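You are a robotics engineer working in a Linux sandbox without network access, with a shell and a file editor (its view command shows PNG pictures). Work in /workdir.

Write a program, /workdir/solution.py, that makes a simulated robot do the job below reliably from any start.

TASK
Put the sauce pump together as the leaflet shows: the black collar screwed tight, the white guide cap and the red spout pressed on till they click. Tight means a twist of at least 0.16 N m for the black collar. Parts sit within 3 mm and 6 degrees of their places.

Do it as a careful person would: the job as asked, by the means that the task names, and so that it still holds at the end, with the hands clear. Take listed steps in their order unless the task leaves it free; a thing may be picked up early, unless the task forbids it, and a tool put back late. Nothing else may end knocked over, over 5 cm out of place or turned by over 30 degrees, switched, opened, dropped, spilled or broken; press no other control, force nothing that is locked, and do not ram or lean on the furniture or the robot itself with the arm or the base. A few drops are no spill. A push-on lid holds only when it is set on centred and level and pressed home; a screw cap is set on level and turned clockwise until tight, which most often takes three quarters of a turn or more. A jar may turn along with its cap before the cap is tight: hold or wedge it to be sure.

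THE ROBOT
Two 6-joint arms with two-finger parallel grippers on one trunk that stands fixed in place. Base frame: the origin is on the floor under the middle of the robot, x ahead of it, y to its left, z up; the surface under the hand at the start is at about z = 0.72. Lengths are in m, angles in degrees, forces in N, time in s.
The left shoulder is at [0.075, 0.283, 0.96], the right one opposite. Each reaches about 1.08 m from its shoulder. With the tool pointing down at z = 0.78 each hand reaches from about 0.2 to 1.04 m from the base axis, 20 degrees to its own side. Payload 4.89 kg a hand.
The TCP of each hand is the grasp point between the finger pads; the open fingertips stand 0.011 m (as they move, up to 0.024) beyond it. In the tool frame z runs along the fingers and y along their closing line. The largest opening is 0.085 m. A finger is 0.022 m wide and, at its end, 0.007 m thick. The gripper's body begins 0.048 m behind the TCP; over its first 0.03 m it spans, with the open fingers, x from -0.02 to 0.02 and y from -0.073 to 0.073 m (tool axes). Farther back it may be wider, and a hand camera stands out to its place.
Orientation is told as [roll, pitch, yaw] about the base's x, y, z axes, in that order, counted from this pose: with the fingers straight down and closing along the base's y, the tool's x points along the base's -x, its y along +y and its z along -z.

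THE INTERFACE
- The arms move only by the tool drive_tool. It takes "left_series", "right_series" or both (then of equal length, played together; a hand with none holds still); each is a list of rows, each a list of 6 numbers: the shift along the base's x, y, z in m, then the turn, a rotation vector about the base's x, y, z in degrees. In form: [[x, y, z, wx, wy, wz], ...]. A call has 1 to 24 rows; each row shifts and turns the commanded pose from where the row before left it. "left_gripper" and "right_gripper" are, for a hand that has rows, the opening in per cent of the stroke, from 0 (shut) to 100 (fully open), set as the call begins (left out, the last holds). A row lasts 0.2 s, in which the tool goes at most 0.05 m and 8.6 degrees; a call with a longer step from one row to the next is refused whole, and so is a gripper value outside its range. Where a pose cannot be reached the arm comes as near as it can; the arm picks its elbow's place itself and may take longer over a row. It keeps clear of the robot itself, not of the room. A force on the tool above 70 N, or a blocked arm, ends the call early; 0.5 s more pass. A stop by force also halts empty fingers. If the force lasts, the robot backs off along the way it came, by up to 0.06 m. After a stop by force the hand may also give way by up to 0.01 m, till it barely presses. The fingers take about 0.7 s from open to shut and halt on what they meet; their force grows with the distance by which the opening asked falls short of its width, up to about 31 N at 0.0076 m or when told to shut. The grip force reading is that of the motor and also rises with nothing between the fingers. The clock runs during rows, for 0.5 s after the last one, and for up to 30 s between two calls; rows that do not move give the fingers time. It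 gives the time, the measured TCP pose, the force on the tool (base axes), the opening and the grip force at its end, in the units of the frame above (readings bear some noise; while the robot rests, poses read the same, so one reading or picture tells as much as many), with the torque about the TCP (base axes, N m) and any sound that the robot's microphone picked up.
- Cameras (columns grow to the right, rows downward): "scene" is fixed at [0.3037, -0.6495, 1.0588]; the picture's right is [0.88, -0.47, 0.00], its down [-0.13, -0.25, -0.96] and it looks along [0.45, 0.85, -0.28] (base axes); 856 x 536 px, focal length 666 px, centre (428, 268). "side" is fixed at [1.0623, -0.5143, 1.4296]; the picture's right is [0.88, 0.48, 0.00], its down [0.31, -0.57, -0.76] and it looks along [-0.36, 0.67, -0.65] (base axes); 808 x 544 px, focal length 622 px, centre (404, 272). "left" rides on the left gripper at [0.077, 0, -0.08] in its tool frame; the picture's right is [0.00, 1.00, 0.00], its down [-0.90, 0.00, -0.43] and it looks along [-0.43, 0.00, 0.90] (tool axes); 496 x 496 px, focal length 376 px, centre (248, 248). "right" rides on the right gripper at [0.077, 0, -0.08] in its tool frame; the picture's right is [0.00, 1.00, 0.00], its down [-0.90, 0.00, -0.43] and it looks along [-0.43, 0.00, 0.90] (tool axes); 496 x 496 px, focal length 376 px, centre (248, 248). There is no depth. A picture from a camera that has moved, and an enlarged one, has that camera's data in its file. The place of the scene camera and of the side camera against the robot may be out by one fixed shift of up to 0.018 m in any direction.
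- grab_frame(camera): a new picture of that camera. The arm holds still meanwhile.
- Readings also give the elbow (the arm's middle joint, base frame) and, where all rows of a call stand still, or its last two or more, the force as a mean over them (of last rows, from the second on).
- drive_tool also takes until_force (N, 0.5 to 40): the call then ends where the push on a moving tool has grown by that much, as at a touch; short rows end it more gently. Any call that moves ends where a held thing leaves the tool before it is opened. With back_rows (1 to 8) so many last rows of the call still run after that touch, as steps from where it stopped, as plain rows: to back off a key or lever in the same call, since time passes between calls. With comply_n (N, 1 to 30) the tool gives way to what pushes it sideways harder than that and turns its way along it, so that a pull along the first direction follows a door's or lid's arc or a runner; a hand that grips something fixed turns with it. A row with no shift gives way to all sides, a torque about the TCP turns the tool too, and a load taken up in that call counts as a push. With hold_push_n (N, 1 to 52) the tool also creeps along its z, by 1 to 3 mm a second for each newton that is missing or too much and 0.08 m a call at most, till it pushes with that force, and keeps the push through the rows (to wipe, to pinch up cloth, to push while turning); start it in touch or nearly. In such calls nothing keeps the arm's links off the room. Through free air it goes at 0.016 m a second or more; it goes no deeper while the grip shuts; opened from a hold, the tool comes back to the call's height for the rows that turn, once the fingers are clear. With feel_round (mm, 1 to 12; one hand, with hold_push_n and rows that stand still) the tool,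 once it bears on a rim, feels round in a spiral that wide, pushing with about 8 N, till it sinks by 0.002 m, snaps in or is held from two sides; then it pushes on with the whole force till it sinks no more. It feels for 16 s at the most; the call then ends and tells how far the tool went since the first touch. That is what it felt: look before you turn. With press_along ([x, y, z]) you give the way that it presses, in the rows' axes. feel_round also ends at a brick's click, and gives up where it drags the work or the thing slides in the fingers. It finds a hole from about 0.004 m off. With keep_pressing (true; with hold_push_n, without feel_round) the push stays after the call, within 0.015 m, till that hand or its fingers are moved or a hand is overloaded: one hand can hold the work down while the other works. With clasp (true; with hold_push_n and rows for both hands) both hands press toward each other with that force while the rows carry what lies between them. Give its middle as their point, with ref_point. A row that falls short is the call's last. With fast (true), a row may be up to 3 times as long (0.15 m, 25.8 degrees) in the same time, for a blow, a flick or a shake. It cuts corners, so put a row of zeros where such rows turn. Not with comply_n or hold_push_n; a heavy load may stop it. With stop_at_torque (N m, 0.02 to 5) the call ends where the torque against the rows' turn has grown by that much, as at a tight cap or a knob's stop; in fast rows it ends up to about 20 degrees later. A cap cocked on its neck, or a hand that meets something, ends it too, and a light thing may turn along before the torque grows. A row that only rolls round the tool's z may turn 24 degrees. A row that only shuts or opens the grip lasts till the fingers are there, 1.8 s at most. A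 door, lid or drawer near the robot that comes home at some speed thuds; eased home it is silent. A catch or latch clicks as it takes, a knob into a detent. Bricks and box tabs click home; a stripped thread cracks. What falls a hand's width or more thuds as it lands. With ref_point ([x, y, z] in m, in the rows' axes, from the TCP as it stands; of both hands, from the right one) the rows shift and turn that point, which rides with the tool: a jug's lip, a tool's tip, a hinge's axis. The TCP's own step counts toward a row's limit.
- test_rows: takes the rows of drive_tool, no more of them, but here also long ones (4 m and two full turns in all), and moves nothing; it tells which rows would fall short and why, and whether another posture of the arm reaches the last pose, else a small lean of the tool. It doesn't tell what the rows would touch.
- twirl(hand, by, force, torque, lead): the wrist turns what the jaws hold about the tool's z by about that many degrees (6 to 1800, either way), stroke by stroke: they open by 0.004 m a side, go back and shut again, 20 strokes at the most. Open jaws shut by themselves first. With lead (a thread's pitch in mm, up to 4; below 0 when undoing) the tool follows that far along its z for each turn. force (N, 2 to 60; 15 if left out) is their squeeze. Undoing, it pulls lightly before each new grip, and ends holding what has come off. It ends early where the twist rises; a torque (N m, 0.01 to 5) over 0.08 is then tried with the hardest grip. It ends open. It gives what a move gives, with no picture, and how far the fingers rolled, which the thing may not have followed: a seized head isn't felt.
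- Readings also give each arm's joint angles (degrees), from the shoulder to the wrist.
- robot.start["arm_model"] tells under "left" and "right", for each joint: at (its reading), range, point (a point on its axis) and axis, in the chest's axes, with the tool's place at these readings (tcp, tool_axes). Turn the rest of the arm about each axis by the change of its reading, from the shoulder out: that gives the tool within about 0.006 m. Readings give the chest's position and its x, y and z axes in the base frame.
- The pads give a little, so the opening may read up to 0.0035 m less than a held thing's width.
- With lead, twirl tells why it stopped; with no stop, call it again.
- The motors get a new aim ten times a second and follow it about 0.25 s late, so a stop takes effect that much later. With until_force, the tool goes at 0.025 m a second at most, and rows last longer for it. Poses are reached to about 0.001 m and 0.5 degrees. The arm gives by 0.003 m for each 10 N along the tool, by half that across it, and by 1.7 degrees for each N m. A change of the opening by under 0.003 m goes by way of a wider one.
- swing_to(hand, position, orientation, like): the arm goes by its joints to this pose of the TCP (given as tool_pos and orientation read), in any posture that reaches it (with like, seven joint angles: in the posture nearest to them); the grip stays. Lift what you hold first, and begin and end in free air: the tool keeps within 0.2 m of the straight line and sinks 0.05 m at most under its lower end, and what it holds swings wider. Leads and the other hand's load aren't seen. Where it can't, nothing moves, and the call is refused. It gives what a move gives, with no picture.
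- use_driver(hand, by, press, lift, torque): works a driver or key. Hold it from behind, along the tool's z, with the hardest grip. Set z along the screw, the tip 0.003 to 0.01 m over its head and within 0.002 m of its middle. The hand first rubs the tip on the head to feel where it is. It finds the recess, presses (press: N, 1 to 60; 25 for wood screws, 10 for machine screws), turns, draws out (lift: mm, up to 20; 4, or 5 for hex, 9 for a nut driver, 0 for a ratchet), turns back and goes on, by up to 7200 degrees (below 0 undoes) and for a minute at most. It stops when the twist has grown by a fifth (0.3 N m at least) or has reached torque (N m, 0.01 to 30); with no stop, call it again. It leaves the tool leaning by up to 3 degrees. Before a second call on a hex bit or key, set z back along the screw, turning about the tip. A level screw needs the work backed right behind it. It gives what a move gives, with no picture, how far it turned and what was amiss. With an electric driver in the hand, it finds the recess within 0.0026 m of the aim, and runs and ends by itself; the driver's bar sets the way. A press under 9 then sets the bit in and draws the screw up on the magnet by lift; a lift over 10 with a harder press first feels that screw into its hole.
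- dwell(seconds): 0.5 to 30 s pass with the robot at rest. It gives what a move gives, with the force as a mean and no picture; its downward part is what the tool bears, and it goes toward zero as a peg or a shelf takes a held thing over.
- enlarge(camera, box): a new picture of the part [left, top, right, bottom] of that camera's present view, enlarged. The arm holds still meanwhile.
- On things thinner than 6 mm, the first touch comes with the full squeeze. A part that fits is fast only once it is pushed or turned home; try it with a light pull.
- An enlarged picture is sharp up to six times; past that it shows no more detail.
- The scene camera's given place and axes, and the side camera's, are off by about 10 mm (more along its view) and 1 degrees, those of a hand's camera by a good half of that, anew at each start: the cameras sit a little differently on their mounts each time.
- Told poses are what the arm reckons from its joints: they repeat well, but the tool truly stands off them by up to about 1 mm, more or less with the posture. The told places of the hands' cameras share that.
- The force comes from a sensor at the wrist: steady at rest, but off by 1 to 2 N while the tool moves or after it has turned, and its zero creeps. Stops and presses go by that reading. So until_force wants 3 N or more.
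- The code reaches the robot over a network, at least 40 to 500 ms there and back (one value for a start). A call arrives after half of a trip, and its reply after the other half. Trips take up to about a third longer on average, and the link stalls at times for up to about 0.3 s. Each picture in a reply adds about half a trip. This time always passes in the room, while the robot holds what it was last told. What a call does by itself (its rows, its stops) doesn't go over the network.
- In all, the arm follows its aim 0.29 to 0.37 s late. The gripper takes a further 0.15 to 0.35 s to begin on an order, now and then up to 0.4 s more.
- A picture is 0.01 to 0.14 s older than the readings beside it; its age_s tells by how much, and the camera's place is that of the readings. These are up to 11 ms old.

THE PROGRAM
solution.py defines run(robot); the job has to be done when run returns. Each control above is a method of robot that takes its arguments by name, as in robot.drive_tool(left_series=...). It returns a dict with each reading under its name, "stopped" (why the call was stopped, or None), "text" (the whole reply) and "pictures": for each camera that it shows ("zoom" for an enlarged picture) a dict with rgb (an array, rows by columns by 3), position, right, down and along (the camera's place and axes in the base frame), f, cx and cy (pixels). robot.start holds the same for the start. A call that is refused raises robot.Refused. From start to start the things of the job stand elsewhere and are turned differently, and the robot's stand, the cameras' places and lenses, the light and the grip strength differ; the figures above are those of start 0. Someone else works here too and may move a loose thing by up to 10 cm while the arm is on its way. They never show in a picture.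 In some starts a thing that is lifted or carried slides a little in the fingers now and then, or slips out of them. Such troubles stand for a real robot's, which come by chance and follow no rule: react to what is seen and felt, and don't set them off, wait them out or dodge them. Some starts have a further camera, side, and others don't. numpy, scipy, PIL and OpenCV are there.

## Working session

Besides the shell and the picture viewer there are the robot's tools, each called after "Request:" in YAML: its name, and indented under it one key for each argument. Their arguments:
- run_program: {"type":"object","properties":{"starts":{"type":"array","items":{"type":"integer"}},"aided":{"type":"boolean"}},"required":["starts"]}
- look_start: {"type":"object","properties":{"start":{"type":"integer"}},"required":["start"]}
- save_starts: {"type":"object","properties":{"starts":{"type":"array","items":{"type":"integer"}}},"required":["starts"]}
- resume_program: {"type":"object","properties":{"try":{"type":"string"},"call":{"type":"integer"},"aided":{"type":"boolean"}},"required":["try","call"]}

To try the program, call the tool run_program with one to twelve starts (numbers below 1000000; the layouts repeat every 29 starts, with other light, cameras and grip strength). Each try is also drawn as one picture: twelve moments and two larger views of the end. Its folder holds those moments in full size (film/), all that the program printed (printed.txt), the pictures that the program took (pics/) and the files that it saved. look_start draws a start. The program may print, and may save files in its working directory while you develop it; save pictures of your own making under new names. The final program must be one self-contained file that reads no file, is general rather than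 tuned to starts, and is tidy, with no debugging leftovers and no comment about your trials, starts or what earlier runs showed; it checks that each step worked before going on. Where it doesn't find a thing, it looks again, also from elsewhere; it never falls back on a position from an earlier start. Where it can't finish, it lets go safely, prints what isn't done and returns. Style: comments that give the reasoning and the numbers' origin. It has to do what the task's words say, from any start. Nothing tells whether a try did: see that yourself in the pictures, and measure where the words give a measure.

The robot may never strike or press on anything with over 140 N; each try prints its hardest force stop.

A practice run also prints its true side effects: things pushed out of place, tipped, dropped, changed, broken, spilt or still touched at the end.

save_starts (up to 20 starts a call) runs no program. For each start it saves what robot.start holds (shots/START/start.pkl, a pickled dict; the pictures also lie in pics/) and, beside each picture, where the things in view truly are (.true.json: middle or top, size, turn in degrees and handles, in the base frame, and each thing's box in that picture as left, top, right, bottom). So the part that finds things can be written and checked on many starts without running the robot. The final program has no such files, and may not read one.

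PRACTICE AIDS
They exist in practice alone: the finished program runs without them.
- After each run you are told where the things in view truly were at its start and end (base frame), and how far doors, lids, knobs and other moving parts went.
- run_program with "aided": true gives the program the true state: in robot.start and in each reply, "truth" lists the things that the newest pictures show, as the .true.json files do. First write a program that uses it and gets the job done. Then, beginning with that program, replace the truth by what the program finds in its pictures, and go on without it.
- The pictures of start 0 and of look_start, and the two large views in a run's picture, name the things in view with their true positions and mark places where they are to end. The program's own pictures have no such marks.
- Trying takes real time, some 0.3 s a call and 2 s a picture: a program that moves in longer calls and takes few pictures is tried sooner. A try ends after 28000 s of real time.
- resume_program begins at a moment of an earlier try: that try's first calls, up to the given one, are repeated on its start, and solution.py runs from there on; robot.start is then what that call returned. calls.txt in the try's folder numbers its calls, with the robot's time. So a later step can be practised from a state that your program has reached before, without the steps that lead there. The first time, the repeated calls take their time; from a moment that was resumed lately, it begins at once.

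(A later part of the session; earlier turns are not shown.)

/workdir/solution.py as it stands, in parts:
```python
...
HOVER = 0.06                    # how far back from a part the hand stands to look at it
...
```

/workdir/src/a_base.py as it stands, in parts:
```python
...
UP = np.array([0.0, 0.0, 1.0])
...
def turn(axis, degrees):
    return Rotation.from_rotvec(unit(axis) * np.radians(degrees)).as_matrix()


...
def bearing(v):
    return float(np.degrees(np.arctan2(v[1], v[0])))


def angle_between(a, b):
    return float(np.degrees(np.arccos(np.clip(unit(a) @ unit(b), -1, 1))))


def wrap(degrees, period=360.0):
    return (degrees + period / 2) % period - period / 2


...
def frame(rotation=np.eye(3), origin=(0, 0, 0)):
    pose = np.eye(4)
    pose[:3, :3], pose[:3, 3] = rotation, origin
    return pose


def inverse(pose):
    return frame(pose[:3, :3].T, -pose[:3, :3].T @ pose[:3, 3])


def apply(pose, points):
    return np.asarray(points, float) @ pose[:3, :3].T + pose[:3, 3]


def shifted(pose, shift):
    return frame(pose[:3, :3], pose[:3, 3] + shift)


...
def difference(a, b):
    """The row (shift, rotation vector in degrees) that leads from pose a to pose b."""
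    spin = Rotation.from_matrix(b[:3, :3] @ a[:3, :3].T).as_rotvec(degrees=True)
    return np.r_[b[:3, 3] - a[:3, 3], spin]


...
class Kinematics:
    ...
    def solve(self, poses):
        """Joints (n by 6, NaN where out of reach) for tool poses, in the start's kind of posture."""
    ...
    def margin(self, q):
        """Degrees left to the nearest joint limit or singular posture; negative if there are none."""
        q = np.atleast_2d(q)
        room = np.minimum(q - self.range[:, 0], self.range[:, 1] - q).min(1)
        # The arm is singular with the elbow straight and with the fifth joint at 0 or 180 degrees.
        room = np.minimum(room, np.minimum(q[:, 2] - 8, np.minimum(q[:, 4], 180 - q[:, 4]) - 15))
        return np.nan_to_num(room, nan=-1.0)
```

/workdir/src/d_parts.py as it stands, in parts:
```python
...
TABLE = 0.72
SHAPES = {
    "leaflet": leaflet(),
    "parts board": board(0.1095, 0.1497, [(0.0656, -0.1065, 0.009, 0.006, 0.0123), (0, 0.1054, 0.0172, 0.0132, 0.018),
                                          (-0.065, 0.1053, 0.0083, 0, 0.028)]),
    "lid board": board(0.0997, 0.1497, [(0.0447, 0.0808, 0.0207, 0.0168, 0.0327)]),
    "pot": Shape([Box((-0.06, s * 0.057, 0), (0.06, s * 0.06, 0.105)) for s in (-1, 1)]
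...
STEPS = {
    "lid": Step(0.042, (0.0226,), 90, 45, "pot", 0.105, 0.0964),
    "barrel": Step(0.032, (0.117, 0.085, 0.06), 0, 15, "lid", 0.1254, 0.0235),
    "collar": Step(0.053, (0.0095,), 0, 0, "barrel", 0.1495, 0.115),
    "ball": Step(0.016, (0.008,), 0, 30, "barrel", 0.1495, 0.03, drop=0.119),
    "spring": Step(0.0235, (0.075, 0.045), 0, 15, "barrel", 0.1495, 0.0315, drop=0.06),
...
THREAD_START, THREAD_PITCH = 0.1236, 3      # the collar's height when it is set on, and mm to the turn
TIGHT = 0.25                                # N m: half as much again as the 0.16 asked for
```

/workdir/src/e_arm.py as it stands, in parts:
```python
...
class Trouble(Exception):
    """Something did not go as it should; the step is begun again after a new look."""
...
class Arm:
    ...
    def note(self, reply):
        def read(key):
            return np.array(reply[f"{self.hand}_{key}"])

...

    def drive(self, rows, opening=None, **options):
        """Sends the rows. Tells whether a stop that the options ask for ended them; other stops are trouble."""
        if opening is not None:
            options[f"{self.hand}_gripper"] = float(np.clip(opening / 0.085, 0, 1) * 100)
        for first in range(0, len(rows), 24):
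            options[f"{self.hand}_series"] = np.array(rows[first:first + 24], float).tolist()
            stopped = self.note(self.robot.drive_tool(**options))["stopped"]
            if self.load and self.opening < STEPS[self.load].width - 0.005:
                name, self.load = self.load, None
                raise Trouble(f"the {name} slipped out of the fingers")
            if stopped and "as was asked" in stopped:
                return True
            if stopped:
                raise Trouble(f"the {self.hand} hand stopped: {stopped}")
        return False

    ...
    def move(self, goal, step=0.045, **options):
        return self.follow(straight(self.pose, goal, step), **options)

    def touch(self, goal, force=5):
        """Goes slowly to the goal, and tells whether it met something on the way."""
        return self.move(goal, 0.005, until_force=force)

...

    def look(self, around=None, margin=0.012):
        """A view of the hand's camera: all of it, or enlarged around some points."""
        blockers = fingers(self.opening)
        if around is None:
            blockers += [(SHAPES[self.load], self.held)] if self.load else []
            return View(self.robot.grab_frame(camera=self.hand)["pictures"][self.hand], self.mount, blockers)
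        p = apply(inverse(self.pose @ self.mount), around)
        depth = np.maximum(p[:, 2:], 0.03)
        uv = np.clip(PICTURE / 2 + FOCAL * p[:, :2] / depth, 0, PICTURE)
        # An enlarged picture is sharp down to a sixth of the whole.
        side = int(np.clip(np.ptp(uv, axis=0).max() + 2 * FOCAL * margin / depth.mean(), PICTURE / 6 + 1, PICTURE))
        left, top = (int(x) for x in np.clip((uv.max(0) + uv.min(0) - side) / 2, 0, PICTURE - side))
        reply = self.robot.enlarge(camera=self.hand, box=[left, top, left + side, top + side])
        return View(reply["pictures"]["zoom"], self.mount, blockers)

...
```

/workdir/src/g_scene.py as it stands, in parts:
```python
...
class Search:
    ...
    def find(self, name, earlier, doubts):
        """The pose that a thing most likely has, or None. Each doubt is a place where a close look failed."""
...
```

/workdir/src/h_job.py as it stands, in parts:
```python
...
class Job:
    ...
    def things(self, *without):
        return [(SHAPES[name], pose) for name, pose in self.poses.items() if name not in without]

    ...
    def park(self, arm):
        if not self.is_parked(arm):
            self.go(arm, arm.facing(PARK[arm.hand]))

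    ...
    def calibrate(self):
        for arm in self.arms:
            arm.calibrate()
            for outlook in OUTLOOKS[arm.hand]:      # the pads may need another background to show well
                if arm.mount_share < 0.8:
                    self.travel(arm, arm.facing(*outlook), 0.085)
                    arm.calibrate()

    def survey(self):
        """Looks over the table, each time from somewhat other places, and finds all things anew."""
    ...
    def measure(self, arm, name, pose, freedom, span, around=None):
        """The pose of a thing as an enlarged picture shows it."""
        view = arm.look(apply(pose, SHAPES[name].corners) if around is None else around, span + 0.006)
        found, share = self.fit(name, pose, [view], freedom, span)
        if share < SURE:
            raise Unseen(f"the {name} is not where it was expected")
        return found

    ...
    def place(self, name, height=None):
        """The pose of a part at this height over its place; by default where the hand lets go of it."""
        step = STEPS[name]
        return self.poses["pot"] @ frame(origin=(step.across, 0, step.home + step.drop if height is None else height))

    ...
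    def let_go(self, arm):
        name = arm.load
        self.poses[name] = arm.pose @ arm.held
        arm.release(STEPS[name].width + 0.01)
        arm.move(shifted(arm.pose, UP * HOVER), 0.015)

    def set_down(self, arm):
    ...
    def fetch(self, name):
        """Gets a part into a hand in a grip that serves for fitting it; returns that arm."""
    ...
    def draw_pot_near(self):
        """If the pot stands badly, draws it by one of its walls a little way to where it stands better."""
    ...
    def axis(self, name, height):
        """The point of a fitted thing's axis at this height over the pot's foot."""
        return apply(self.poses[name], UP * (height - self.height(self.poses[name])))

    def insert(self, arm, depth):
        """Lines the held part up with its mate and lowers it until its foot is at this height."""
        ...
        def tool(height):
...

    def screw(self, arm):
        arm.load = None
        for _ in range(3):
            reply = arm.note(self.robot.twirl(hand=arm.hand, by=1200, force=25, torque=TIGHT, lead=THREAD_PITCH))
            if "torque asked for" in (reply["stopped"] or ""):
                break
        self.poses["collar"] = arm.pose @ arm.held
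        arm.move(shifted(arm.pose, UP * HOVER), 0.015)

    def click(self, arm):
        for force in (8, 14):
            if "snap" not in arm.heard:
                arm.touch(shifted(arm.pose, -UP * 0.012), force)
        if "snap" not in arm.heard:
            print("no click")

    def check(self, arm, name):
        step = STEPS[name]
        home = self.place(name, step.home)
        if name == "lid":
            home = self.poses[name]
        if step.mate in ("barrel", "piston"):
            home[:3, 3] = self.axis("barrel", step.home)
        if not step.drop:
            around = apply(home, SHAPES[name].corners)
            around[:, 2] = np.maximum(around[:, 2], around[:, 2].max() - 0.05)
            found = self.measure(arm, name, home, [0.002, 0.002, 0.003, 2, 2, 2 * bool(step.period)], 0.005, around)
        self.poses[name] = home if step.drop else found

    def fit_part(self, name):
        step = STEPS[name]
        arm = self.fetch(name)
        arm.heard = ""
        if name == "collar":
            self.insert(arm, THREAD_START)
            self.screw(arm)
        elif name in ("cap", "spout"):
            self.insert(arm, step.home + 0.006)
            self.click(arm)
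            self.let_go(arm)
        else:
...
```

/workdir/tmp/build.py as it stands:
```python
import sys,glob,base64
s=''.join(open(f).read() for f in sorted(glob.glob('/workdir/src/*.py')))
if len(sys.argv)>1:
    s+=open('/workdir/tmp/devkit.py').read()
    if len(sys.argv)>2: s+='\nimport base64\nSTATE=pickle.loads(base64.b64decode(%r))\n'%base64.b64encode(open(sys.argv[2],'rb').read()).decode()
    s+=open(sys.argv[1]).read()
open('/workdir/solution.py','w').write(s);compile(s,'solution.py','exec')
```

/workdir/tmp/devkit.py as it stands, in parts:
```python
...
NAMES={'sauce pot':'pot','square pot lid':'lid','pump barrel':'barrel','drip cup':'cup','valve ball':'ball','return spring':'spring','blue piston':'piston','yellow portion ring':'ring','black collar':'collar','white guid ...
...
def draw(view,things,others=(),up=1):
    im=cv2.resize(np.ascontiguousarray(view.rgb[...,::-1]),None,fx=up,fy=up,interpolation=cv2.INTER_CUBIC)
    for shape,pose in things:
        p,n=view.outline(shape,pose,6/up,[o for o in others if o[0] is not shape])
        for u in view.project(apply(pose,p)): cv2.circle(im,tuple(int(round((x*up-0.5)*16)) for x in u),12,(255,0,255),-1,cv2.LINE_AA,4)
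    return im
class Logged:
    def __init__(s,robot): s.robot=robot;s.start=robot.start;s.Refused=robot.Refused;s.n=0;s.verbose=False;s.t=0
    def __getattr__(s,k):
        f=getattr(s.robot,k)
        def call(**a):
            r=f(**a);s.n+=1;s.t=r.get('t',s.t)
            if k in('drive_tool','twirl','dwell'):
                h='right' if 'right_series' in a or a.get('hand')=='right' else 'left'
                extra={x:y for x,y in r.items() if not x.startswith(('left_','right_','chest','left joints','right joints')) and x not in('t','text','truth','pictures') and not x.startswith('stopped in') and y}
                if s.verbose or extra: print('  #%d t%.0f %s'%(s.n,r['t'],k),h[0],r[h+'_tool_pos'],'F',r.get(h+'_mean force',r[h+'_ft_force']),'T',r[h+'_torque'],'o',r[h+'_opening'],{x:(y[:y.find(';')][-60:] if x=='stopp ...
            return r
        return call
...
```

View /workdir/start0/pics/000_side.png

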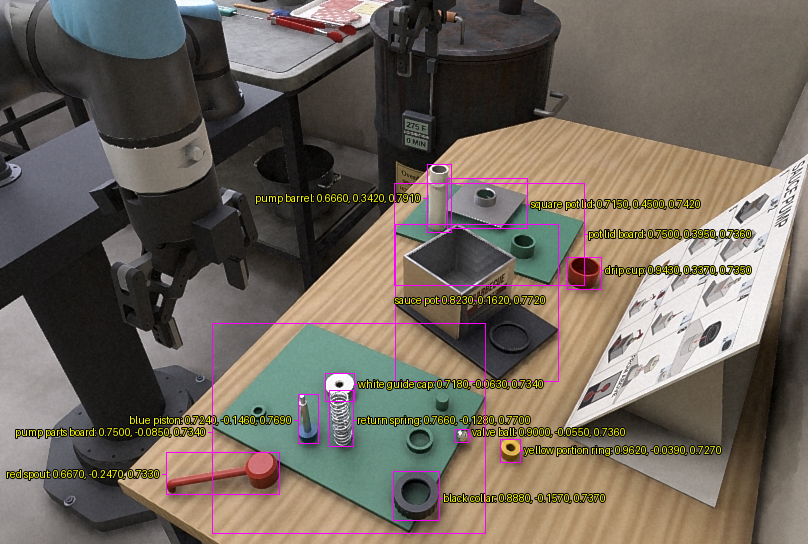

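```bash
cd /workdir; python3 - <<'E'
import re
p='src/h_job.py';s=open(p).read()
i=s.index('    def screw(self, arm):')
s=s[:i]+'''    def screw(self, arm):
        """Turns the collar until it is tight, which it must not be before it has run down its thread."""
        rolled, tight = 0, False
        while not tight and rolled < 3 * THREAD_TURN:
            turned, tight = arm.twirl(THREAD_TURN + 200)
            rolled += max(turned, 200)
        self.poses["collar"] = arm.pose @ arm.held
        arm.move(shifted(arm.pose, UP * HOVER), 0.015)
        if not tight:
            raise Trouble("the collar does not get tight")

    def click(self, arm):
        for force in (8, 14):       # from 22 N on, the fingers would slide
            if "snap" not in arm.heard:
                arm.touch(shifted(arm.pose, -UP * 0.012), force)
        if "snap" not in arm.heard:
            raise Trouble(f"the {arm.load} does not click")

    def home(self, name):
        """Where a part belongs, going by the part that it sits on."""
        step, pose = STEPS[name], self.place(name, STEPS[name].home)
        if step.mate != "pot":
            pose[:3, 3] = self.axis("lid" if name == "barrel" else "barrel", step.home)
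        if name in self.poses:
            angle = bearing(inverse(pose)[:3, :3] @ self.poses[name][:3, 0])
            pose = pose @ frame(turn(UP, angle - wrap(angle, step.period) if step.period else angle))
        return pose

    def is_home(self, name):
        miss = difference(self.home(name), self.poses[name])
        return np.linalg.norm(miss[:3]) < 0.003 and np.linalg.norm(miss[3:]) < 6

    def check(self, arm, name):
        """Looks whether a part that was let go has stayed in its place."""
        step, home = STEPS[name], self.home(name)
        self.poses[name] = home
        if not step.drop:
            around = apply(home, SHAPES[name].corners)
            around[:, 2] = np.maximum(around[:, 2], around[:, 2].max() - 0.05)
            self.poses[name] = self.measure(arm, name, home, [0.002, 0.002, 0.002, 2, 2, 2 * bool(step.period)], 0.005, around)
        if not self.is_home(name):
            raise Trouble(f"the {name} does not sit right")

    def fit_part(self, name):
        step = STEPS[name]
        arm = self.fetch(name)
        arm.heard = ""
        if name == "collar":
            self.insert(arm, THREAD_START)
            self.screw(arm)
        elif name in ("cap", "spout"):
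            self.insert(arm, step.home + 0.006)
            self.click(arm)
            self.let_go(arm)
        else:
            self.insert(arm, step.home + step.drop)
            self.let_go(arm)
        self.check(arm, name)
        self.fitted.append(name)

    def withdraw(self):
        """Takes the hands straight up out of whatever they were at."""
        for arm in self.arms:
            for _ in range(8):
                goal = shifted(arm.pose, UP * 0.02)
                if arm.pose[2, 3] < TABLE + 0.28 and arm.kinematics.margin(arm.kinematics.solve(goal))[0] > 0:
                    arm.move(goal)

    def persist(self, what, action, *arguments):
        """Does a step; after trouble, looks over the table and tries again. Tells whether it got done."""
        for attempt in range(6):
            try:
                if attempt:
                    self.withdraw()
                    self.survey()
                action(*arguments)
                return True
            except Trouble as trouble:
                print(f"{what}: {trouble}")
        return False

    def prepare(self):
        if not self.surveys:
            self.calibrate()
            self.survey()
        if "pot" not in self.poses:
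            raise Trouble("the pot is nowhere to be seen")
        self.draw_pot_near()

    def leave(self):
        for arm in self.arms:
            if arm.load:
                self.set_down(arm)
        for arm in sorted(self.arms, key=lambda arm: arm.pose[2, 3]):
            self.park(arm)

    def work(self):
        if self.persist("looking round", self.prepare):
            for name in STEPS:
                if name not in self.fitted and not self.persist(name, self.fit_part, name):
                    break
        self.persist("leaving", self.leave)
        missing = [name for name in STEPS if name not in self.fitted]
        print("Not fitted: " + ", ".join(missing) if missing else "The pump is put together.")


def run(robot):
    Job(robot).work()
'''
open(p,'w').write(s)
p='src/d_parts.py';s=open(p).read()
s=s.replace('''TIGHT = 0.25 ''','''THREAD_TURN = 1030                          # degrees from there until it is tight
TIGHT = 0.25 ''')
open(p,'w').write(s)
p='src/e_arm.py';s=open(p).read()
s=s.replace('''    def drive(self, rows''','''    def call(self, control, **arguments):
        try:
            return self.note(getattr(self.robot, control)(**arguments))
        except self.robot.Refused as refusal:
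            raise Trouble(f"{control} was refused: {refusal}") from refusal

    def drive(self, rows''')
s=s.replace('self.note(self.robot.drive_tool(**options))["stopped"]','self.call("drive_tool", **options)["stopped"]')
s=s.replace('''    def look(self, around''','''    def twirl(self, degrees):
        """Screws the held collar; tells how far the fingers rolled and whether it got tight. It ends open."""
        self.load = None
        reply = self.call("twirl", hand=self.hand, by=degrees, force=25, torque=TIGHT, lead=THREAD_PITCH)
        return abs(reply.get("fingers rolled", 0)), "torque asked for" in (reply["stopped"] or "")

    def look(self, around''')
open(p,'w').write(s)
E
cat > tmp/devrun.py <<'E'
# ======== logging harness
LOG=open('log.txt','w');TRUTH={};COUNT=[0];ROBOT=[None]
import builtins,traceback
def log(*a): builtins.print('#%d t%.0f'%(ROBOT[0].n,ROBOT[0].t),*a,file=LOG,flush=True)
def print(*a): builtins.print('#%d t%.0f'%(ROBOT[0].n,ROBOT[0].t),*a);log('PRINT',*a)
class Logged:
    def __init__(s,robot): s.robot=robot;s.start=robot.start;s.Refused=robot.Refused;s.n=0;s.t=0;ROBOT[0]=s
    def __getattr__(s,k):
        f=getattr(s.robot,k)
        def call(**a):
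            r=f(**a);s.n+=1;s.t=r.get('t',s.t)
            if r.get('pictures'):
                for t in r.get('truth') or []: TRUTH[NAMES.get(t['name'],t['name'])]=dict(t,n=s.n)
            if k in('drive_tool','twirl','dwell'):
                h='right' if 'right_series' in a or a.get('hand')=='right' else 'left'
                extra={x:y for x,y in r.items() if not x.startswith(('left_','right_','chest','left joints','right joints')) and x not in('t','text','truth','pictures') and not x.startswith('stopped in') and y}
                opt={x:(round(y,1) if isinstance(y,float) else y) for x,y in a.items() if not x.endswith('series')}
                log('   ',k[:5],h[0],len(a.get(h+'_series',[])),opt or '',r[h+'_tool_pos'],'F',r[h+'_ft_force'],'T',r[h+'_torque'],'o',r[h+'_opening'],{x:(y[:y.find(';')][-40:] if x=='stopped' and 'was asked' in y else y) for x,y in extra.items()} or '')
            return r
        return call
def wrapfit(f):
    def fit(self,name,pose,views,freedom,span,*a,**k):
        t0=time.process_time();p,share=f(self,name,pose,views,freedom,span,*a,**k);COUNT[0]+=1;tr=TRUTH.get(name);err=''
        if tr and tr['n']==self.robot.n:
            off={'pot':(.04,0,.0525),'spout':(.049,0,.0135)}.get(name,SHAPES[name].middle)
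            err='ERR %s tilt %.0f true %s'%(((apply(p,off)-tr['centre'])*1e3).round(1),angle_between(p[:3,2],UP),tr['tilt'])
            if name in('pot','spout','lid'): err+=' yaw %.1f'%wrap(bearing(p[:3,0])-tr['yaw'],90)
        log('FIT f%03d %s %s share %.2f moved'%(COUNT[0],sys._getframe(2).f_code.co_name,name,share),(difference(pose,p)*[1e3,1e3,1e3,1,1,1]).round(1),'at',(p[:3,3]*1000).round(1),err,'%.1fs'%(time.process_time()-t0))
        if views:
            ims=[cv2.resize(draw(v,[(SHAPES[name],p)],self.things(name)),(496,496)) for v in views]
            cv2.imwrite('f%03d_%s.jpg'%(COUNT[0],name),np.hstack(ims))
            pickle.dump(dict(name=name,pose=pose,found=p,share=share,freedom=freedom,span=span,truth=tr,poses=self.poses,loads=[(a.load,a.pose@a.held) for a in self.arms if a.load],
                views=[dict(tool=v.tool,pose=v.pose,f=v.f,centre=v.centre,rgb=cv2.imencode('.jpg',v.rgb,[1,95])[1],opening=v.opening) for v in views]),open('f%03d.pkl'%COUNT[0],'wb'))
        return p,share
    return fit
import sys
Job.fit=wrapfit(Job.fit)
def wraplook(f):
    def look(self,*a,**k):
        v=f(self,*a,**k);v.opening=self.opening;return v
    return look
Arm.look=wraplook(Arm.look)
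def traced(name):
    f=getattr(Job,name)
    def g(self,*a,**k):
        if name=='fit_part': save(self,a[0]+str(self.robot.n))
        t0=time.process_time();r=f(self,*a,**k)
        if name=='plan':
            if sys._getframe(1).f_code.co_name=='fetch': log('PLAN',a[0],r and (r.arm.hand,'cost %.1f lean %.0f'%(r.cost,angle_between(-r.tool[:3,2],self.poses[a[0]][:3,2])),r.opening,r.direct),'%.1fs'%(time.process_time()-t0))
        elif name=='survey':
            log('SURVEY %.0fs'%(time.process_time()-t0),{n:(None if n not in self.poses else ((apply(self.poses[n],{'pot':(.04,0,.0525),'spout':(.049,0,.0135)}.get(n,SHAPES[n].middle))-TRUTH[n]['centre'])*1e3).round().astype(int).tolist() if n in TRUTH else self.poses[n][:3,3].round(3).tolist()) for n in SHAPES if n!='leaflet'})
        elif name=='calibrate': log('CAL',[round(x.mount_share,2) for x in self.arms])
        elif name=='fit_part': log('DONE',a[0],(difference(self.home(a[0]),self.poses[a[0]])*[1e3,1e3,1e3,1,1,1]).round(1))
        else: log(name.upper(),*[x for x in a if isinstance(x,str)])
        return r
    setattr(Job,name,g)
for n in('plan','survey','calibrate','fit_part','set_down','drag'): traced(n)
def save(job,tag):
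    pickle.dump(dict(n=job.robot.n,model=MODEL,arms=[{k:v for k,v in vars(a).items() if k not in('robot','kinematics')} for a in job.arms],job={k:v for k,v in vars(job).items() if k not in('robot','arms')}),open('state_'+tag+'.pkl','wb'))
def run(robot):
    global MODEL
    robot=Logged(robot);state=globals().get('STATE')
    if state:
        MODEL=state['model'];robot.n=state['n'];robot.start={**MODEL,**robot.dwell(seconds=.5)}
    else: MODEL={k:robot.start[k] for k in('arm_model','chest axes','chest position')}
    job=Job(robot)
    if state:
        vars(job).update(state['job']);job.prepare=lambda:None
        for a,d in zip(job.arms,state['arms']): vars(a).update(d)
    try: job.work()
    except Exception: traceback.print_exc(file=LOG);LOG.flush();raise
E
python3 - <<'E'
s=open('/workdir/tmp/devkit.py').read()
open('/workdir/tmp/devkit.py','w').write(s[:s.index('class Logged')])
E
python3 tmp/build.py tmp/devrun.py; grep -n "3, 0\|OVER_PARTS" src/h_job.py | head
```

```text
166:        pose = self.measure(arm, arm.load, arm.pose @ arm.held, [0.003, 0.003, 0.003, tilt, tilt, spin], 0.007)
175:        self.poses[name] = self.measure(arm, name, pose, [0.003, 0.003, 0.0005, tilt, tilt, spin], 0.005, around)
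361:        self.poses["pot"] = self.measure(arm, "pot", self.poses["pot"], [0.003, 0.003, 0.0005, 0.1, 0.1, 2], 0.005)
441:            angle = bearing(inverse(pose)[:3, :3] @ self.poses[name][:3, 0])
```

Request:
run_program:
  starts: [0,1,3]
  aided: true

```text
start 0: the program ran to its end; ended at 873 s after 237 calls; force stops 0; side effects: none; picture: runs/015_start0/film.png
truly, at the start (base frame, m): sauce pot middle [0.823, 0.162, 0.772], turned 72.0 degrees; square pot lid middle [0.715, 0.45, 0.742], turned 178.0 degrees; pump barrel middle [0.666, 0.342, 0.791], turned -65.0 degrees; drip cup middle [0.943, 0.337, 0.735], turned -97.0 degrees; valve ball middle [0.9, -0.055, 0.736], turned 73.0 degrees; return spring middle [0.766, -0.128, 0.77], turned -16.0 degrees; blue piston middle [0.724, -0.146, 0.769], turned -87.0 degrees; yellow portion ring middle [0.962, -0.039, 0.727], turned 85.0 degrees; black collar middle [0.888, -0.157, 0.737], turned 59.0 degrees; white guide cap middle [0.718, -0.063, 0.734], turned 100.0 degrees; red spout middle [0.667, -0.247, 0.733], turned -50.0 degrees; pump parts board middle [0.75, -0.085, 0.734], turned -90.0 degrees; pot lid board middle [0.75, 0.395, 0.736], turned -90.0 degrees; sauce board middle [0.755, -0.19, 0.614], turned -90.0 degrees
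truly, at the end (base frame, m): sauce pot middle [0.823, 0.162, 0.772], turned 72.0 degrees; square pot lid middle [0.785, 0.174, 0.831], turned 162.0 degrees; pump barrel middle [0.785, 0.173, 0.807], turned 123.0 degrees; drip cup middle [0.943, 0.337, 0.735], turned -97.0 degrees; valve ball middle [0.9, -0.055, 0.736], turned 73.0 degrees; return spring middle [0.766, -0.128, 0.77], turned -16.0 degrees; blue piston middle [0.724, -0.146, 0.769], turned -87.0 degrees; yellow portion ring middle [0.962, -0.039, 0.727], turned 85.0 degrees; black collar middle [0.785, 0.174, 0.844], turned 106.0 degrees; white guide cap middle [0.718, -0.063, 0.734], turned 100.0 degrees; red spout middle [0.667, -0.247, 0.733], turned -50.0 degrees
#114 t240 the collar caught at 0.1344
#127 t528 collar: the collar does not get tight
#151 t578 collar: the collar is nowhere to be seen
#173 t646 collar: the collar is nowhere to be seen
#193 t709 collar: the collar is nowhere to be seen
#215 t776 collar: the collar is nowhere to be seen
#235 t840 collar: the collar is nowhere to be seen
#237 t872 Not fitted: collar, ball, spring, piston, cap, ring, cup, spout

start 1: the program ran to its end; ended at 1772 s after 804 calls; force stops 0; side effects: pump spout is still touched; picture: runs/015_start1/film.png
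truly, at the start (base frame, m): sauce pot middle [0.794, 0.052, 0.772], turned -129.0 degrees; square pot lid middle [0.859, 0.356, 0.742], turned 140.0 degrees; pump barrel middle [0.996, 0.115, 0.783], turned -145.0 degrees; drip cup middle [0.991, 0.252, 0.743], turned 140.0 degrees; valve ball middle [0.472, 0.027, 0.736], turned -32.0 degrees; return spring middle [0.493, -0.017, 0.77], turned 38.0 degrees; blue piston middle [0.721, -0.121, 0.769], turned -152.0 degrees; yellow portion ring middle [0.647, 0.02, 0.727], turned -25.0 degrees; black collar middle [0.355, -0.05, 0.734], turned 80.0 degrees; white guide cap middle [0.559, -0.074, 0.734], turned 1.0 degrees; red spout middle [0.59, 0.133, 0.733], turned -131.0 degrees; pump parts board middle [0.541, -0.095, 0.734], turned -135.0 degrees
truly, at the end (base frame, m): sauce pot middle [0.794, 0.052, 0.772], turned -130.0 degrees; square pot lid middle [0.425, 0.421, 0.988], turned 71.0 degrees; pump barrel middle [0.425, 0.42, 0.964], turned -117.0 degrees; drip cup middle [0.74, 0.096, 0.745], turned 152.0 degrees; valve ball middle [0.426, 0.42, 0.915], turned 27.0 degrees; return spring middle [0.425, 0.422, 0.951], turned -51.0 degrees; blue piston middle [0.423, 0.421, 1.054], turned -151.0 degrees; yellow portion ring middle [0.423, 0.421, 1.039], turned 26.0 degrees; black collar middle [0.424, 0.421, 1.001], turned 51.0 degrees; white guide cap middle [0.423, 0.421, 1.025], turned 30.0 degrees; red spout middle [0.387, 0.455, 1.095], turned -134.0 degrees; pump parts board middle [0.541, -0.095, 0.734], turned -135.0 degrees
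truly, parts that move: take-away box right front ear turns from 90 (shut) to 0 (open) degrees: -0 at the start, -0 to -0 on the way, -0 at the end; take-away box right side turns from 90 (shut) to 0 (open) degrees: 0 at the start, 0 to 0 on the way, 0 at the end; take-away box right back ear turns from 90 (shut) to 0 (open) degrees: 0 at the start, 0 to 0 on the way, 0 at the end
#48 t121 the lid caught at 0.0999
#73 t156 barrel: the fingers missed the barrel
#233 t522 the spring caught at 0.1476
#242 t544 spring: the left hand stopped: stopped in row 2 (left hand): it sank and bears again, or is held from two sides; the commanded pose is now the measured one
#337 t714 cap: the fingers missed the cap
#439 t902 the cup caught at 0.0141
#447 t910 the cup caught at 0.0145
#457 t937 the cup caught at 0.0172
#458 t939 cup: the cup does not go on
#498 t1023 cup: the cup is not where it was expected
#577 t1163 spout: the spout does not sit right
#615 t1253 spout: the piston is not where it was expected
#636 t1298 spout: the left hand cannot put the spout down
#658 t1356 spout: the left hand cannot put the spout down
#678 t1411 spout: the left hand cannot put the spout down
#700 t1470 spout: the left hand cannot put the spout down
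#700 t1470 leaving: the left hand cannot put the spout down
#720 t1528 leaving: the left hand cannot put the spout down
#742 t1596 leaving: the left hand cannot put the spout down
#762 t1658 leaving: the left hand cannot put the spout down
#784 t1716 leaving: the left hand cannot put the spout down
#804 t1772 leaving: the left hand cannot put the spout down
#804 t1772 Not fitted: spout

start 3: the program ran to its end; ended at 1069 s after 471 calls; force stops 0; side effects: none; picture: runs/015_start3/film.png
truly, at the start (base frame, m): sauce pot middle [0.832, 0.231, 0.772], turned -85.0 degrees; square pot lid middle [0.775, 0.406, 0.742], turned -93.0 degrees; pump barrel middle [0.872, 0.58, 0.783], turned 71.0 degrees; drip cup middle [0.927, 0.44, 0.743], turned 76.0 degrees; valve ball middle [0.746, 0.104, 0.728], turned -142.0 degrees; return spring middle [0.868, -0.107, 0.77], turned -75.0 degrees; blue piston middle [0.619, 0.023, 0.761], turned 0.0 degrees; yellow portion ring middle [0.675, 0.231, 0.727], turned 109.0 degrees; black collar middle [0.97, -0.058, 0.734], turned 28.0 degrees; white guide cap middle [0.825, -0.205, 0.726], turned 40.0 degrees; red spout middle [0.712, -0.203, 0.733], turned 73.0 degrees; pot lid board middle [0.804, 0.437, 0.736], turned -87.0 degrees; pump parts board middle [0.8, -0.035, 0.734], turned -90.0 degrees
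truly, at the end (base frame, m): sauce pot middle [0.832, 0.231, 0.772], turned -85.0 degrees; square pot lid middle [0.872, 0.235, 0.831], turned 95.0 degrees; pump barrel middle [0.872, 0.234, 0.807], turned 30.0 degrees; drip cup middle [0.763, 0.225, 0.745], turned 36.0 degrees; valve ball middle [0.872, 0.234, 0.758], turned -147.0 degrees; return spring middle [0.872, 0.234, 0.794], turned -80.0 degrees; blue piston middle [0.872, 0.234, 0.878], turned 50.0 degrees; yellow portion ring middle [0.872, 0.234, 0.882], turned 70.0 degrees; black collar middle [0.872, 0.235, 0.844], turned 54.0 degrees; white guide cap middle [0.872, 0.234, 0.869], turned 73.0 degrees; red spout middle [0.823, 0.23, 0.921], turned -85.0 degrees
truly, parts that move: take-away box right side turns from 90 (shut) to 0 (open) degrees: 0 at the start, 0 to 0 on the way, 0 at the end; take-away box right back ear turns from 90 (shut) to 0 (open) degrees: 0 at the start, 0 to 0 on the way, 0 at the end; take-away box right lid wing turns from 90 (shut) to 0 (open) degrees: 0 at the start, 0 to 0 on the way, 0 at the end
#48 t122 the lid caught at 0.0998
#50 t124 lid: the pot is not where it was expected
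#112 t265 barrel: the barrel is not where it was expected
#204 t482 the collar caught at 0.1339
#260 t657 the spring caught at 0.1498
#268 t682 the spring caught at 0.1484
#278 t710 the spring caught at 0.1476
#279 t712 spring: the spring does not go on
#471 t1069 The pump is put together.
```

```bash
cd /workdir; ls runs/015_start0 | head -30; du -sh runs/015*; df -h . | tail -1; grep -v '    drive' runs/015_start0/log.txt | cut -c1-260 | head -60
```

```text
calls.txt
f001.pkl
f001_lid.jpg
f002.pkl
f002_lid.jpg
f003.pkl
f003_pot.jpg
f004.pkl
f004_lid.jpg
f005.pkl
f005_lid.jpg
f006.pkl
f006_barrel.jpg
f007.pkl
f007_barrel.jpg
f008.pkl
f008_lid.jpg
f009.pkl
f009_barrel.jpg
f010.pkl
f010_barrel.jpg
f011.pkl
f011_collar.jpg
f012.pkl
f012_collar.jpg
f013.pkl
f013_collar.jpg
f014.pkl
f014_collar.jpg
f015.pkl
42M	runs/015_start0
90M	runs/015_start1
55M	runs/015_start3
/dev/vda        252G  2.7G   79G   4% /
#4 t0 CAL [0.98, 0.96]
#25 t53 SURVEY 30s {'parts board': [0, 0, 0], 'lid board': [-1, 0, 0], 'pot': [0, 0, 0], 'lid': [0, 0, -1], 'barrel': [0, 0, 0], 'collar': [0, 0, 0], 'ball': [3, 2, -8], 'spring': [0, 0, 0], 'piston': [0, 0, 0], 'cap': [0, 0, 1], 'ring': [0, 0, 1], 'cup': [0, 
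#31 t96 FIT f001 fetch lid share 0.90 moved [ 0.3  0.1  1.3  0.2 -0.2  0. ] at [714.9 449.9 728.1] ERR [-0.1 -0.2  0.6] tilt 0 true 0 yaw 0.3 0.9s
#31 t96 PLAN lid ('left', 'cost 0.9 lean 0', 0.058, True) 0.2s
#33 t99 FIT f002 pick lid share 0.89 moved [ 0.2 -0.5 -0.9 -0.2  0.  -0. ] at [715.1 449.3 727.2] ERR [ 0.1 -0.7 -0.3] tilt 0 true 0 yaw 0.3 0.4s
#42 t112 FIT f003 measure_mate pot share 0.92 moved [-0.  -0.1 -0.  -0.   0.  -0.2] at [784.8 173.6 719.7] ERR [-0.1 -0.6  0.2] tilt 0 true 0 yaw 0.1 0.7s
#43 t112 FIT f004 measure_load lid share 0.72 moved [-0.2  0.6  0.5 -0.3  0.   0.1] at [784.4 174.  881. ] ERR [ 0.4  0.1 -0.5] tilt 0 true 0 yaw 0.5 0.8s
#49 t121 FIT f005 check lid share 0.85 moved [ 0.4 -0.7  0.4  0.  -0.2 -0. ] at [785.2 173.  816.5] ERR [ 0.2 -1.   0. ] tilt 0 true 0 yaw 0.1 0.6s
#49 t121 DONE lid [ 0.4 -0.7  0.4  0.  -0.2 -0. ]
#53 t128 FIT f006 fetch barrel share 0.79 moved [-0.  -0.1  0.3 -0.1  0.1  0. ] at [665.9 341.8 727.8] ERR [-0.  -0.2 -0.2] tilt 0 true 0 1.3s
#53 t128 PLAN barrel ('left', 'cost 0.8 lean 0', 0.048, True) 0.2s
#55 t131 FIT f007 pick barrel share 0.74 moved [ 0.3 -0.3 -0.4 -0.  -0.   0. ] at [666.2 341.5 727.4] ERR [ 0.2 -0.5 -0.6] tilt 0 true 0 0.6s
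#64 t144 FIT f008 measure_mate lid share 0.84 moved [-0.1  0.2 -0.1  0.  -0.  -0.1] at [785.1 173.2 816.4] ERR [ 0.  -0.8 -0.1] tilt 0 true 0 yaw 0.0 0.5s
#65 t144 FIT f009 measure_load barrel share 0.60 moved [-0.   0.3  0.2  0.1 -0.1  0. ] at [785.1 173.1 900.2] ERR [-0.2 -0.7 -0.9] tilt 0 true 0 0.8s
#73 t158 FIT f010 check barrel share 0.62 moved [-0.2 -0.4  0.3  0.1  0.  -0. ] at [785.1 172.8 743.5] ERR [ 0.1 -0.3 -0.5] tilt 0 true 0 0.6s
#73 t158 DONE barrel [-0.2 -0.4  0.3  0.1  0.  -0. ]
#78 t172 FIT f011 fetch collar share 0.67 moved [ 0.  -0.7 -0.6 -0.  -0.2 -0. ] at [ 887.9 -157.2  727.5] ERR [ 0.1 -0.3 -0.5] tilt 1 true 0 1.2s
#78 t172 PLAN collar ('right', 'cost 4.5 lean 0', 0.069, False) 0.5s
#81 t184 FIT f012 pick collar share 0.59 moved [ 0.3  0.1  0.2 -0.1 -0.1  0. ] at [ 888.2 -157.1  727.7] ERR [ 0.3 -0.2 -0.3] tilt 1 true 0 0.5s
#87 t197 FIT f013 measure_load collar share 0.65 moved [ 0.2  0.2 -0.5 -0.3 -0.4 -0. ] at [624.2 254.8 750.3] ERR [0.2 0.8 0.3] tilt 0 true 0 0.6s
#91 t203 SET_DOWN
#97 t218 FIT f014 fetch collar share 0.58 moved [-0.8 -0.6  0.4  0.1  1.4  0. ] at [623.5 253.8 719.8] ERR [-0.3 -0.2 -0.2] tilt 1 true 0 0.8s
#97 t218 PLAN collar ('left', 'cost 1.6 lean 0', 0.069, True) 0.4s
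#99 t220 FIT f015 pick collar share 0.65 moved [-0.3 -0.6 -0.9  0.1 -0.1 -0. ] at [623.2 253.1 718.8] ERR [-0.6 -0.9 -1.2] tilt 1 true 0 0.4s
#108 t232 FIT f016 measure_mate barrel share 0.69 moved [-0.3  0.1 -0.   0.  -0.  -0. ] at [784.8 172.9 743.5] ERR [-0.2 -0.2 -0.5] tilt 0 true 0 0.7s
#109 t232 FIT f017 measure_load collar share 0.66 moved [ 0.1 -0.5  0.1 -0.7 -0.9  0. ] at [785.  173.8 923.9] ERR [-0.2 -1.1 -1.1] tilt 1 true 1 0.8s
#114 t240 PRINT the collar caught at 0.1344
#116 t242 FIT f018 measure_mate barrel share 0.67 moved [ 0.3  0.1 -0.1  0.   0.  -0. ] at [785.1 173.  743.4] ERR [ 0.1 -0.1 -0.6] tilt 0 true 0 0.5s
#117 t242 FIT f019 measure_load collar share 0.67 moved [-0.5  0.   0.2 -1.3  3.3 -0. ] at [784.6 172.6 924.7] ERR [-0.9 -1.1 -1.3] tilt 4 true 4 0.6s
#123 t315     twirl l 0 {'hand': 'left', 'by': 1230, 'force': 25, 'torque': 0.2, 'lead': 3} [0.7848, 0.1726, 0.872] F [-0.1, 0.1, 0.1] T [-0.02, 0.0, 0.0] o 0.0672 {'fingers rolled': 910.0, 'strokes': 6}
#124 t385     twirl l 0 {'hand': 'left', 'by': 1230, 'force': 25, 'torque': 0.2, 'lead': 3} [0.785, 0.1728, 0.8792] F [-0.3, -0.2, -0.2] T [0.01, -0.04, -0.01] o 0.0473 {'fingers rolled': 900.0, 'strokes': 6}
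#125 t455     twirl l 0 {'hand': 'left', 'by': 1230, 'force': 25, 'torque': 0.2, 'lead': 3} [0.785, 0.1721, 0.8804] F [0.1, 0.3, 0.3] T [-0.05, 0.02, 0.0] o 0.0473 {'fingers rolled': 900.0, 'strokes': 6}
#126 t526     twirl l 0 {'hand': 'left', 'by': 1230, 'force': 25, 'torque': 0.2, 'lead': 3} [0.7839, 0.1721, 0.881] F [-0.1, 0.1, 0.1] T [-0.02, -0.02, 0.0] o 0.0473 {'fingers rolled': 900.0, 'strokes': 6}
#127 t528 PRINT collar: the collar does not get tight
#151 t578 SURVEY 21s {'parts board': [0, 0, 0], 'lid board': [-1, 0, 0], 'pot': [0, 0, 0], 'lid': [0, -1, 0], 'barrel': [0, 0, 0], 'collar': None, 'ball': [5, -1, -9], 'spring': [1, 0, 1], 'piston': [0, 0, 0], 'cap': [0, 0, 1], 'ring': [0, 0, 0], 'cup': [0, 0,
#151 t578 PRINT collar: the collar is nowhere to be seen
#173 t646 SURVEY 19s {'parts board': [0, 0, 0], 'lid board': [-1, 0, 0], 'pot': [0, 0, 0], 'lid': [0, -1, 0], 'barrel': [0, 0, -1], 'collar': None, 'ball': [-1, 0, 0], 'spring': [0, 0, 0], 'piston': [0, 0, 0], 'cap': [0, 0, 1], 'ring': [0, 0, 1], 'cup': [0, 0,
#173 t646 PRINT collar: the collar is nowhere to be seen
#193 t709 SURVEY 21s {'parts board': [0, 0, 0], 'lid board': [-1, 0, 0], 'pot': [0, 0, 0], 'lid': [0, -1, 0], 'barrel': [0, 0, -1], 'collar': None, 'ball': [-1, 0, 0], 'spring': [4, 0, -1], 'piston': [0, 0, 0], 'cap': [0, 0, 1], 'ring': [0, 0, 1], 'cup': [0, 0
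#193 t709 PRINT collar: the collar is nowhere to be seen
#215 t776 SURVEY 21s {'parts board': [0, 0, 0], 'lid board': [-1, 0, -1], 'pot': [0, 0, 0], 'lid': [0, -1, -1], 'barrel': [0, 0, -1], 'collar': None, 'ball': [-1, 0, 0], 'spring': [2, 0, 0], 'piston': [0, 0, 0], 'cap': [0, 0, 1], 'ring': [0, 0, 0], 'cup': [0, 
#215 t776 PRINT collar: the collar is nowhere to be seen
#235 t840 SURVEY 26s {'parts board': [0, 0, 0], 'lid board': [-1, 0, 0], 'pot': [0, 0, 0], 'lid': [0, 0, 0], 'barrel': [0, 0, -1], 'collar': None, 'ball': [-361, 578, -8], 'spring': [0, 1, 0], 'piston': [0, 0, 0], 'cap': [0, 0, 1], 'ring': [0, 0, 0], 'cup': [0
#235 t840 PRINT collar: the collar is nowhere to be seen
#237 t872 PRINT Not fitted: collar, ball, spring, piston, cap, ring, cup, spout
```

```bash
cd /workdir; ls -l --time-style=full-iso runs/015_start1/log.txt runs/015_start1/f001.pkl runs/015_start1/film.png runs/015_start0/log.txt runs/015_start3/log.txt; sed -n '/^#108 /,/^#123 /p' runs/015_start0/log.txt | cut -c1-240; echo; sed -n '/^#4[2-9] /p;/^#5[0-1] /p' runs/015_start1/log.txt | cut -c1-240; echo;  sed -n '/^#4[2-9] /p;/^#5[0-1] /p' runs/015_start3/log.txt | cut -c1-240
```

```text
-rw-r--r-- 1 agent agent   23901 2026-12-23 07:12:36.003422662 +0000 runs/015_start0/log.txt
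-rw-r--r-- 1 agent agent   89780 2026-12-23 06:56:45.232409925 +0000 runs/015_start1/f001.pkl
-rw-r--r-- 1 agent agent 1478601 1970-01-01 00:00:00.000000000 +0000 runs/015_start1/film.png
-rw-r--r-- 1 agent agent   83681 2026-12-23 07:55:00.379338009 +0000 runs/015_start1/log.txt
-rw-r--r-- 1 agent agent   53312 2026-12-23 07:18:29.923575674 +0000 runs/015_start3/log.txt
#108 t232 FIT f016 measure_mate barrel share 0.69 moved [-0.3  0.1 -0.   0.  -0.  -0. ] at [784.8 172.9 743.5] ERR [-0.2 -0.2 -0.5] tilt 0 true 0 0.7s
#109 t232 FIT f017 measure_load collar share 0.66 moved [ 0.1 -0.5  0.1 -0.7 -0.9  0. ] at [785.  173.8 923.9] ERR [-0.2 -1.1 -1.1] tilt 1 true 1 0.8s
#110 t235     drive l 3  [0.7849, 0.1734, 0.9006] F [-0.1, 0.0, -0.4] T [-0.03, -0.02, -0.01] o 0.0541 
#111 t236     drive l 1  [0.7844, 0.1725, 0.899] F [-0.3, 0.2, -1.1] T [-0.05, -0.05, 0.0] o 0.0541 
#112 t237     drive l 1  [0.7857, 0.1727, 0.9002] F [0.0, 0.0, -0.9] T [-0.02, 0.0, 0.0] o 0.0541 
#113 t238     drive l 1  [0.7847, 0.1733, 0.9001] F [-0.1, 0.0, -0.4] T [-0.01, -0.01, 0.01] o 0.0541 
#114 t240     drive l 7 {'until_force': 4} [0.7852, 0.1726, 0.8789] F [0.1, 0.1, -0.3] T [-0.02, 0.02, -0.01] o 0.0541 {'stopped': 'the tool changed by as much as was asked'}
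#114 t240 PRINT the collar caught at 0.1344
#115 t242     drive l 8  [0.7851, 0.1728, 0.9493] F [-0.4, 0.3, -0.9] T [-0.04, -0.05, 0.0] o 0.0541 
#116 t242 FIT f018 measure_mate barrel share 0.67 moved [ 0.3  0.1 -0.1  0.   0.  -0. ] at [785.1 173.  743.4] ERR [ 0.1 -0.1 -0.6] tilt 0 true 0 0.5s
#117 t242 FIT f019 measure_load collar share 0.67 moved [-0.5  0.   0.2 -1.3  3.3 -0. ] at [784.6 172.6 924.7] ERR [-0.9 -1.1 -1.3] tilt 4 true 4 0.6s
#118 t245     drive l 3  [0.784, 0.1723, 0.9001] F [-0.2, -0.4, 0.0] T [0.07, -0.02, 0.01] o 0.0541 
#119 t246     drive l 1  [0.7841, 0.1723, 0.9002] F [-0.1, -0.3, -0.3] T [0.04, -0.01, 0.01] o 0.0541 
#120 t246     drive l 1  [0.7853, 0.1728, 0.8989] F [0.3, -0.3, -0.1] T [0.01, 0.04, 0.0] o 0.0541 
#121 t247     drive l 1  [0.7839, 0.1721, 0.9] F [-0.2, -0.1, -0.5] T [0.03, -0.04, 0.0] o 0.0541 
#122 t250     drive l 7 {'until_force': 4} [0.7837, 0.1723, 0.8675] F [0.1, -0.4, 1.5] T [0.15, 0.08, 0.0] o 0.0541 {'stopped': 'the tool changed by as much as was asked'}
#123 t315     twirl l 0 {'hand': 'left', 'by': 1230, 'force': 25, 'torque': 0.2, 'lead': 3} [0.7848, 0.1726, 0.872] F [-0.1, 0.1, 0.1] T [-0.02, 0.0, 0.0] o 0.0672 {'fingers rolled': 910.0, 'strokes': 6}

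#42 t114 FIT f003 measure_mate pot share 0.64 moved [-1.4  0.8 -0.   0.  -0.  -0.5] at [824.9  26.7 719.7] ERR [-0.2 -0.2  0.2] tilt 0 true 0 yaw 0.1 0.7s
#43 t114 FIT f004 measure_load lid share 0.74 moved [ 0.3  0.5  0.5 -0.  -0.   0. ] at [826.1  25.5 880.3] ERR [-0.8 -0.5 -1.2] tilt 0 true 0 yaw 0.2 0.5s
#44 t117     drive l 3  [0.8248, 0.0263, 0.8658] F [0.2, 0.2, -2.3] T [-0.07, 0.03, 0.0] o 0.0403 
#45 t118     drive l 1  [0.8247, 0.0265, 0.8658] F [0.6, 0.2, -2.5] T [-0.02, 0.08, -0.01] o 0.0403 
#46 t119     drive l 1  [0.8239, 0.0249, 0.8645] F [0.7, 0.4, -2.3] T [-0.06, 0.09, 0.01] o 0.0403 
#47 t120     drive l 1  [0.8239, 0.0265, 0.8657] F [0.4, -0.2, -2.8] T [0.01, 0.04, 0.0] o 0.0403 
#48 t121     drive l 4 {'until_force': 4} [0.8248, 0.0258, 0.8544] F [0.0, 0.6, -1.6] T [-0.09, 0.05, 0.0] o 0.0403 {'stopped': 'the tool changed by as much as was asked'}
#48 t121 PRINT the lid caught at 0.0999
#49 t123     drive l 7  [0.825, 0.026, 0.9152] F [-0.2, -0.1, -3.0] T [0.04, -0.03, -0.02] o 0.0403 
#50 t123 FIT f005 measure_mate pot share 0.54 moved [-0.6  0.  -0.   0.  -0.   0. ] at [824.4  26.7 719.7] ERR [-0.8 -0.2  0.2] tilt 0 true 0 yaw 0.1 0.7s
#51 t123 FIT f006 measure_load lid share 0.75 moved [-0.5 -0.4 -0.4  0.6 -0.7  0.1] at [824.9  26.3 880. ] ERR [-1.2 -0.8 -1.5] tilt 1 true 0 yaw -0.2 0.8s

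#42 t115 FIT f003 measure_mate pot share 0.99 moved [-0.2  2.   0.  -0.  -0.  -0. ] at [872.1 236.7 720.1] ERR [0.3 1.9 0.6] tilt 0 true 0 yaw 0.4 0.4s
#43 t115 FIT f004 measure_load lid share 0.80 moved [-0.5  0.3  0.1 -0.  -0.  -0.2] at [872.3 233.8 880.4] ERR [ 0.2 -0.2 -0.1] tilt 0 true 0 yaw 0.3 0.7s
#44 t117     drive l 3  [0.8728, 0.2371, 0.8662] F [0.3, 0.1, -2.8] T [-0.01, 0.04, 0.0] o 0.0405 
#45 t118     drive l 1  [0.8727, 0.237, 0.8664] F [-0.3, 0.2, -2.7] T [-0.02, -0.04, 0.0] o 0.0405 
#46 t119     drive l 1  [0.873, 0.2361, 0.8664] F [-0.4, 0.2, -3.2] T [-0.03, -0.06, 0.0] o 0.0405 
#47 t120     drive l 1  [0.8722, 0.2371, 0.8667] F [0.0, 0.3, -2.7] T [-0.04, -0.01, 0.0] o 0.0405 
#48 t122     drive l 4 {'until_force': 4} [0.8727, 0.2358, 0.8552] F [-0.2, 0.2, -3.4] T [-0.04, -0.01, -0.02] o 0.0405 {'stopped': 'the tool changed by as much as was asked'}
#48 t122 PRINT the lid caught at 0.0998
#49 t124     drive l 7  [0.8728, 0.2361, 0.916] F [-0.2, -0.6, -3.2] T [0.09, -0.02, -0.02] o 0.0405 
#50 t124 FIT f005 measure_mate pot share 0.00 moved [0. 0. 0. 0. 0. 0.] at [872.1 236.7 720.1] ERR [0.3 1.9 0.6] tilt 0 true 0 yaw 0.4 0.1s
#50 t124 PRINT lid: the pot is not where it was expected
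#51 t125     drive l 1  [0.8729, 0.236, 0.9357] F [-0.3, -0.5, -3.0] T [0.06, -0.02, -0.03] o 0.0405 
```

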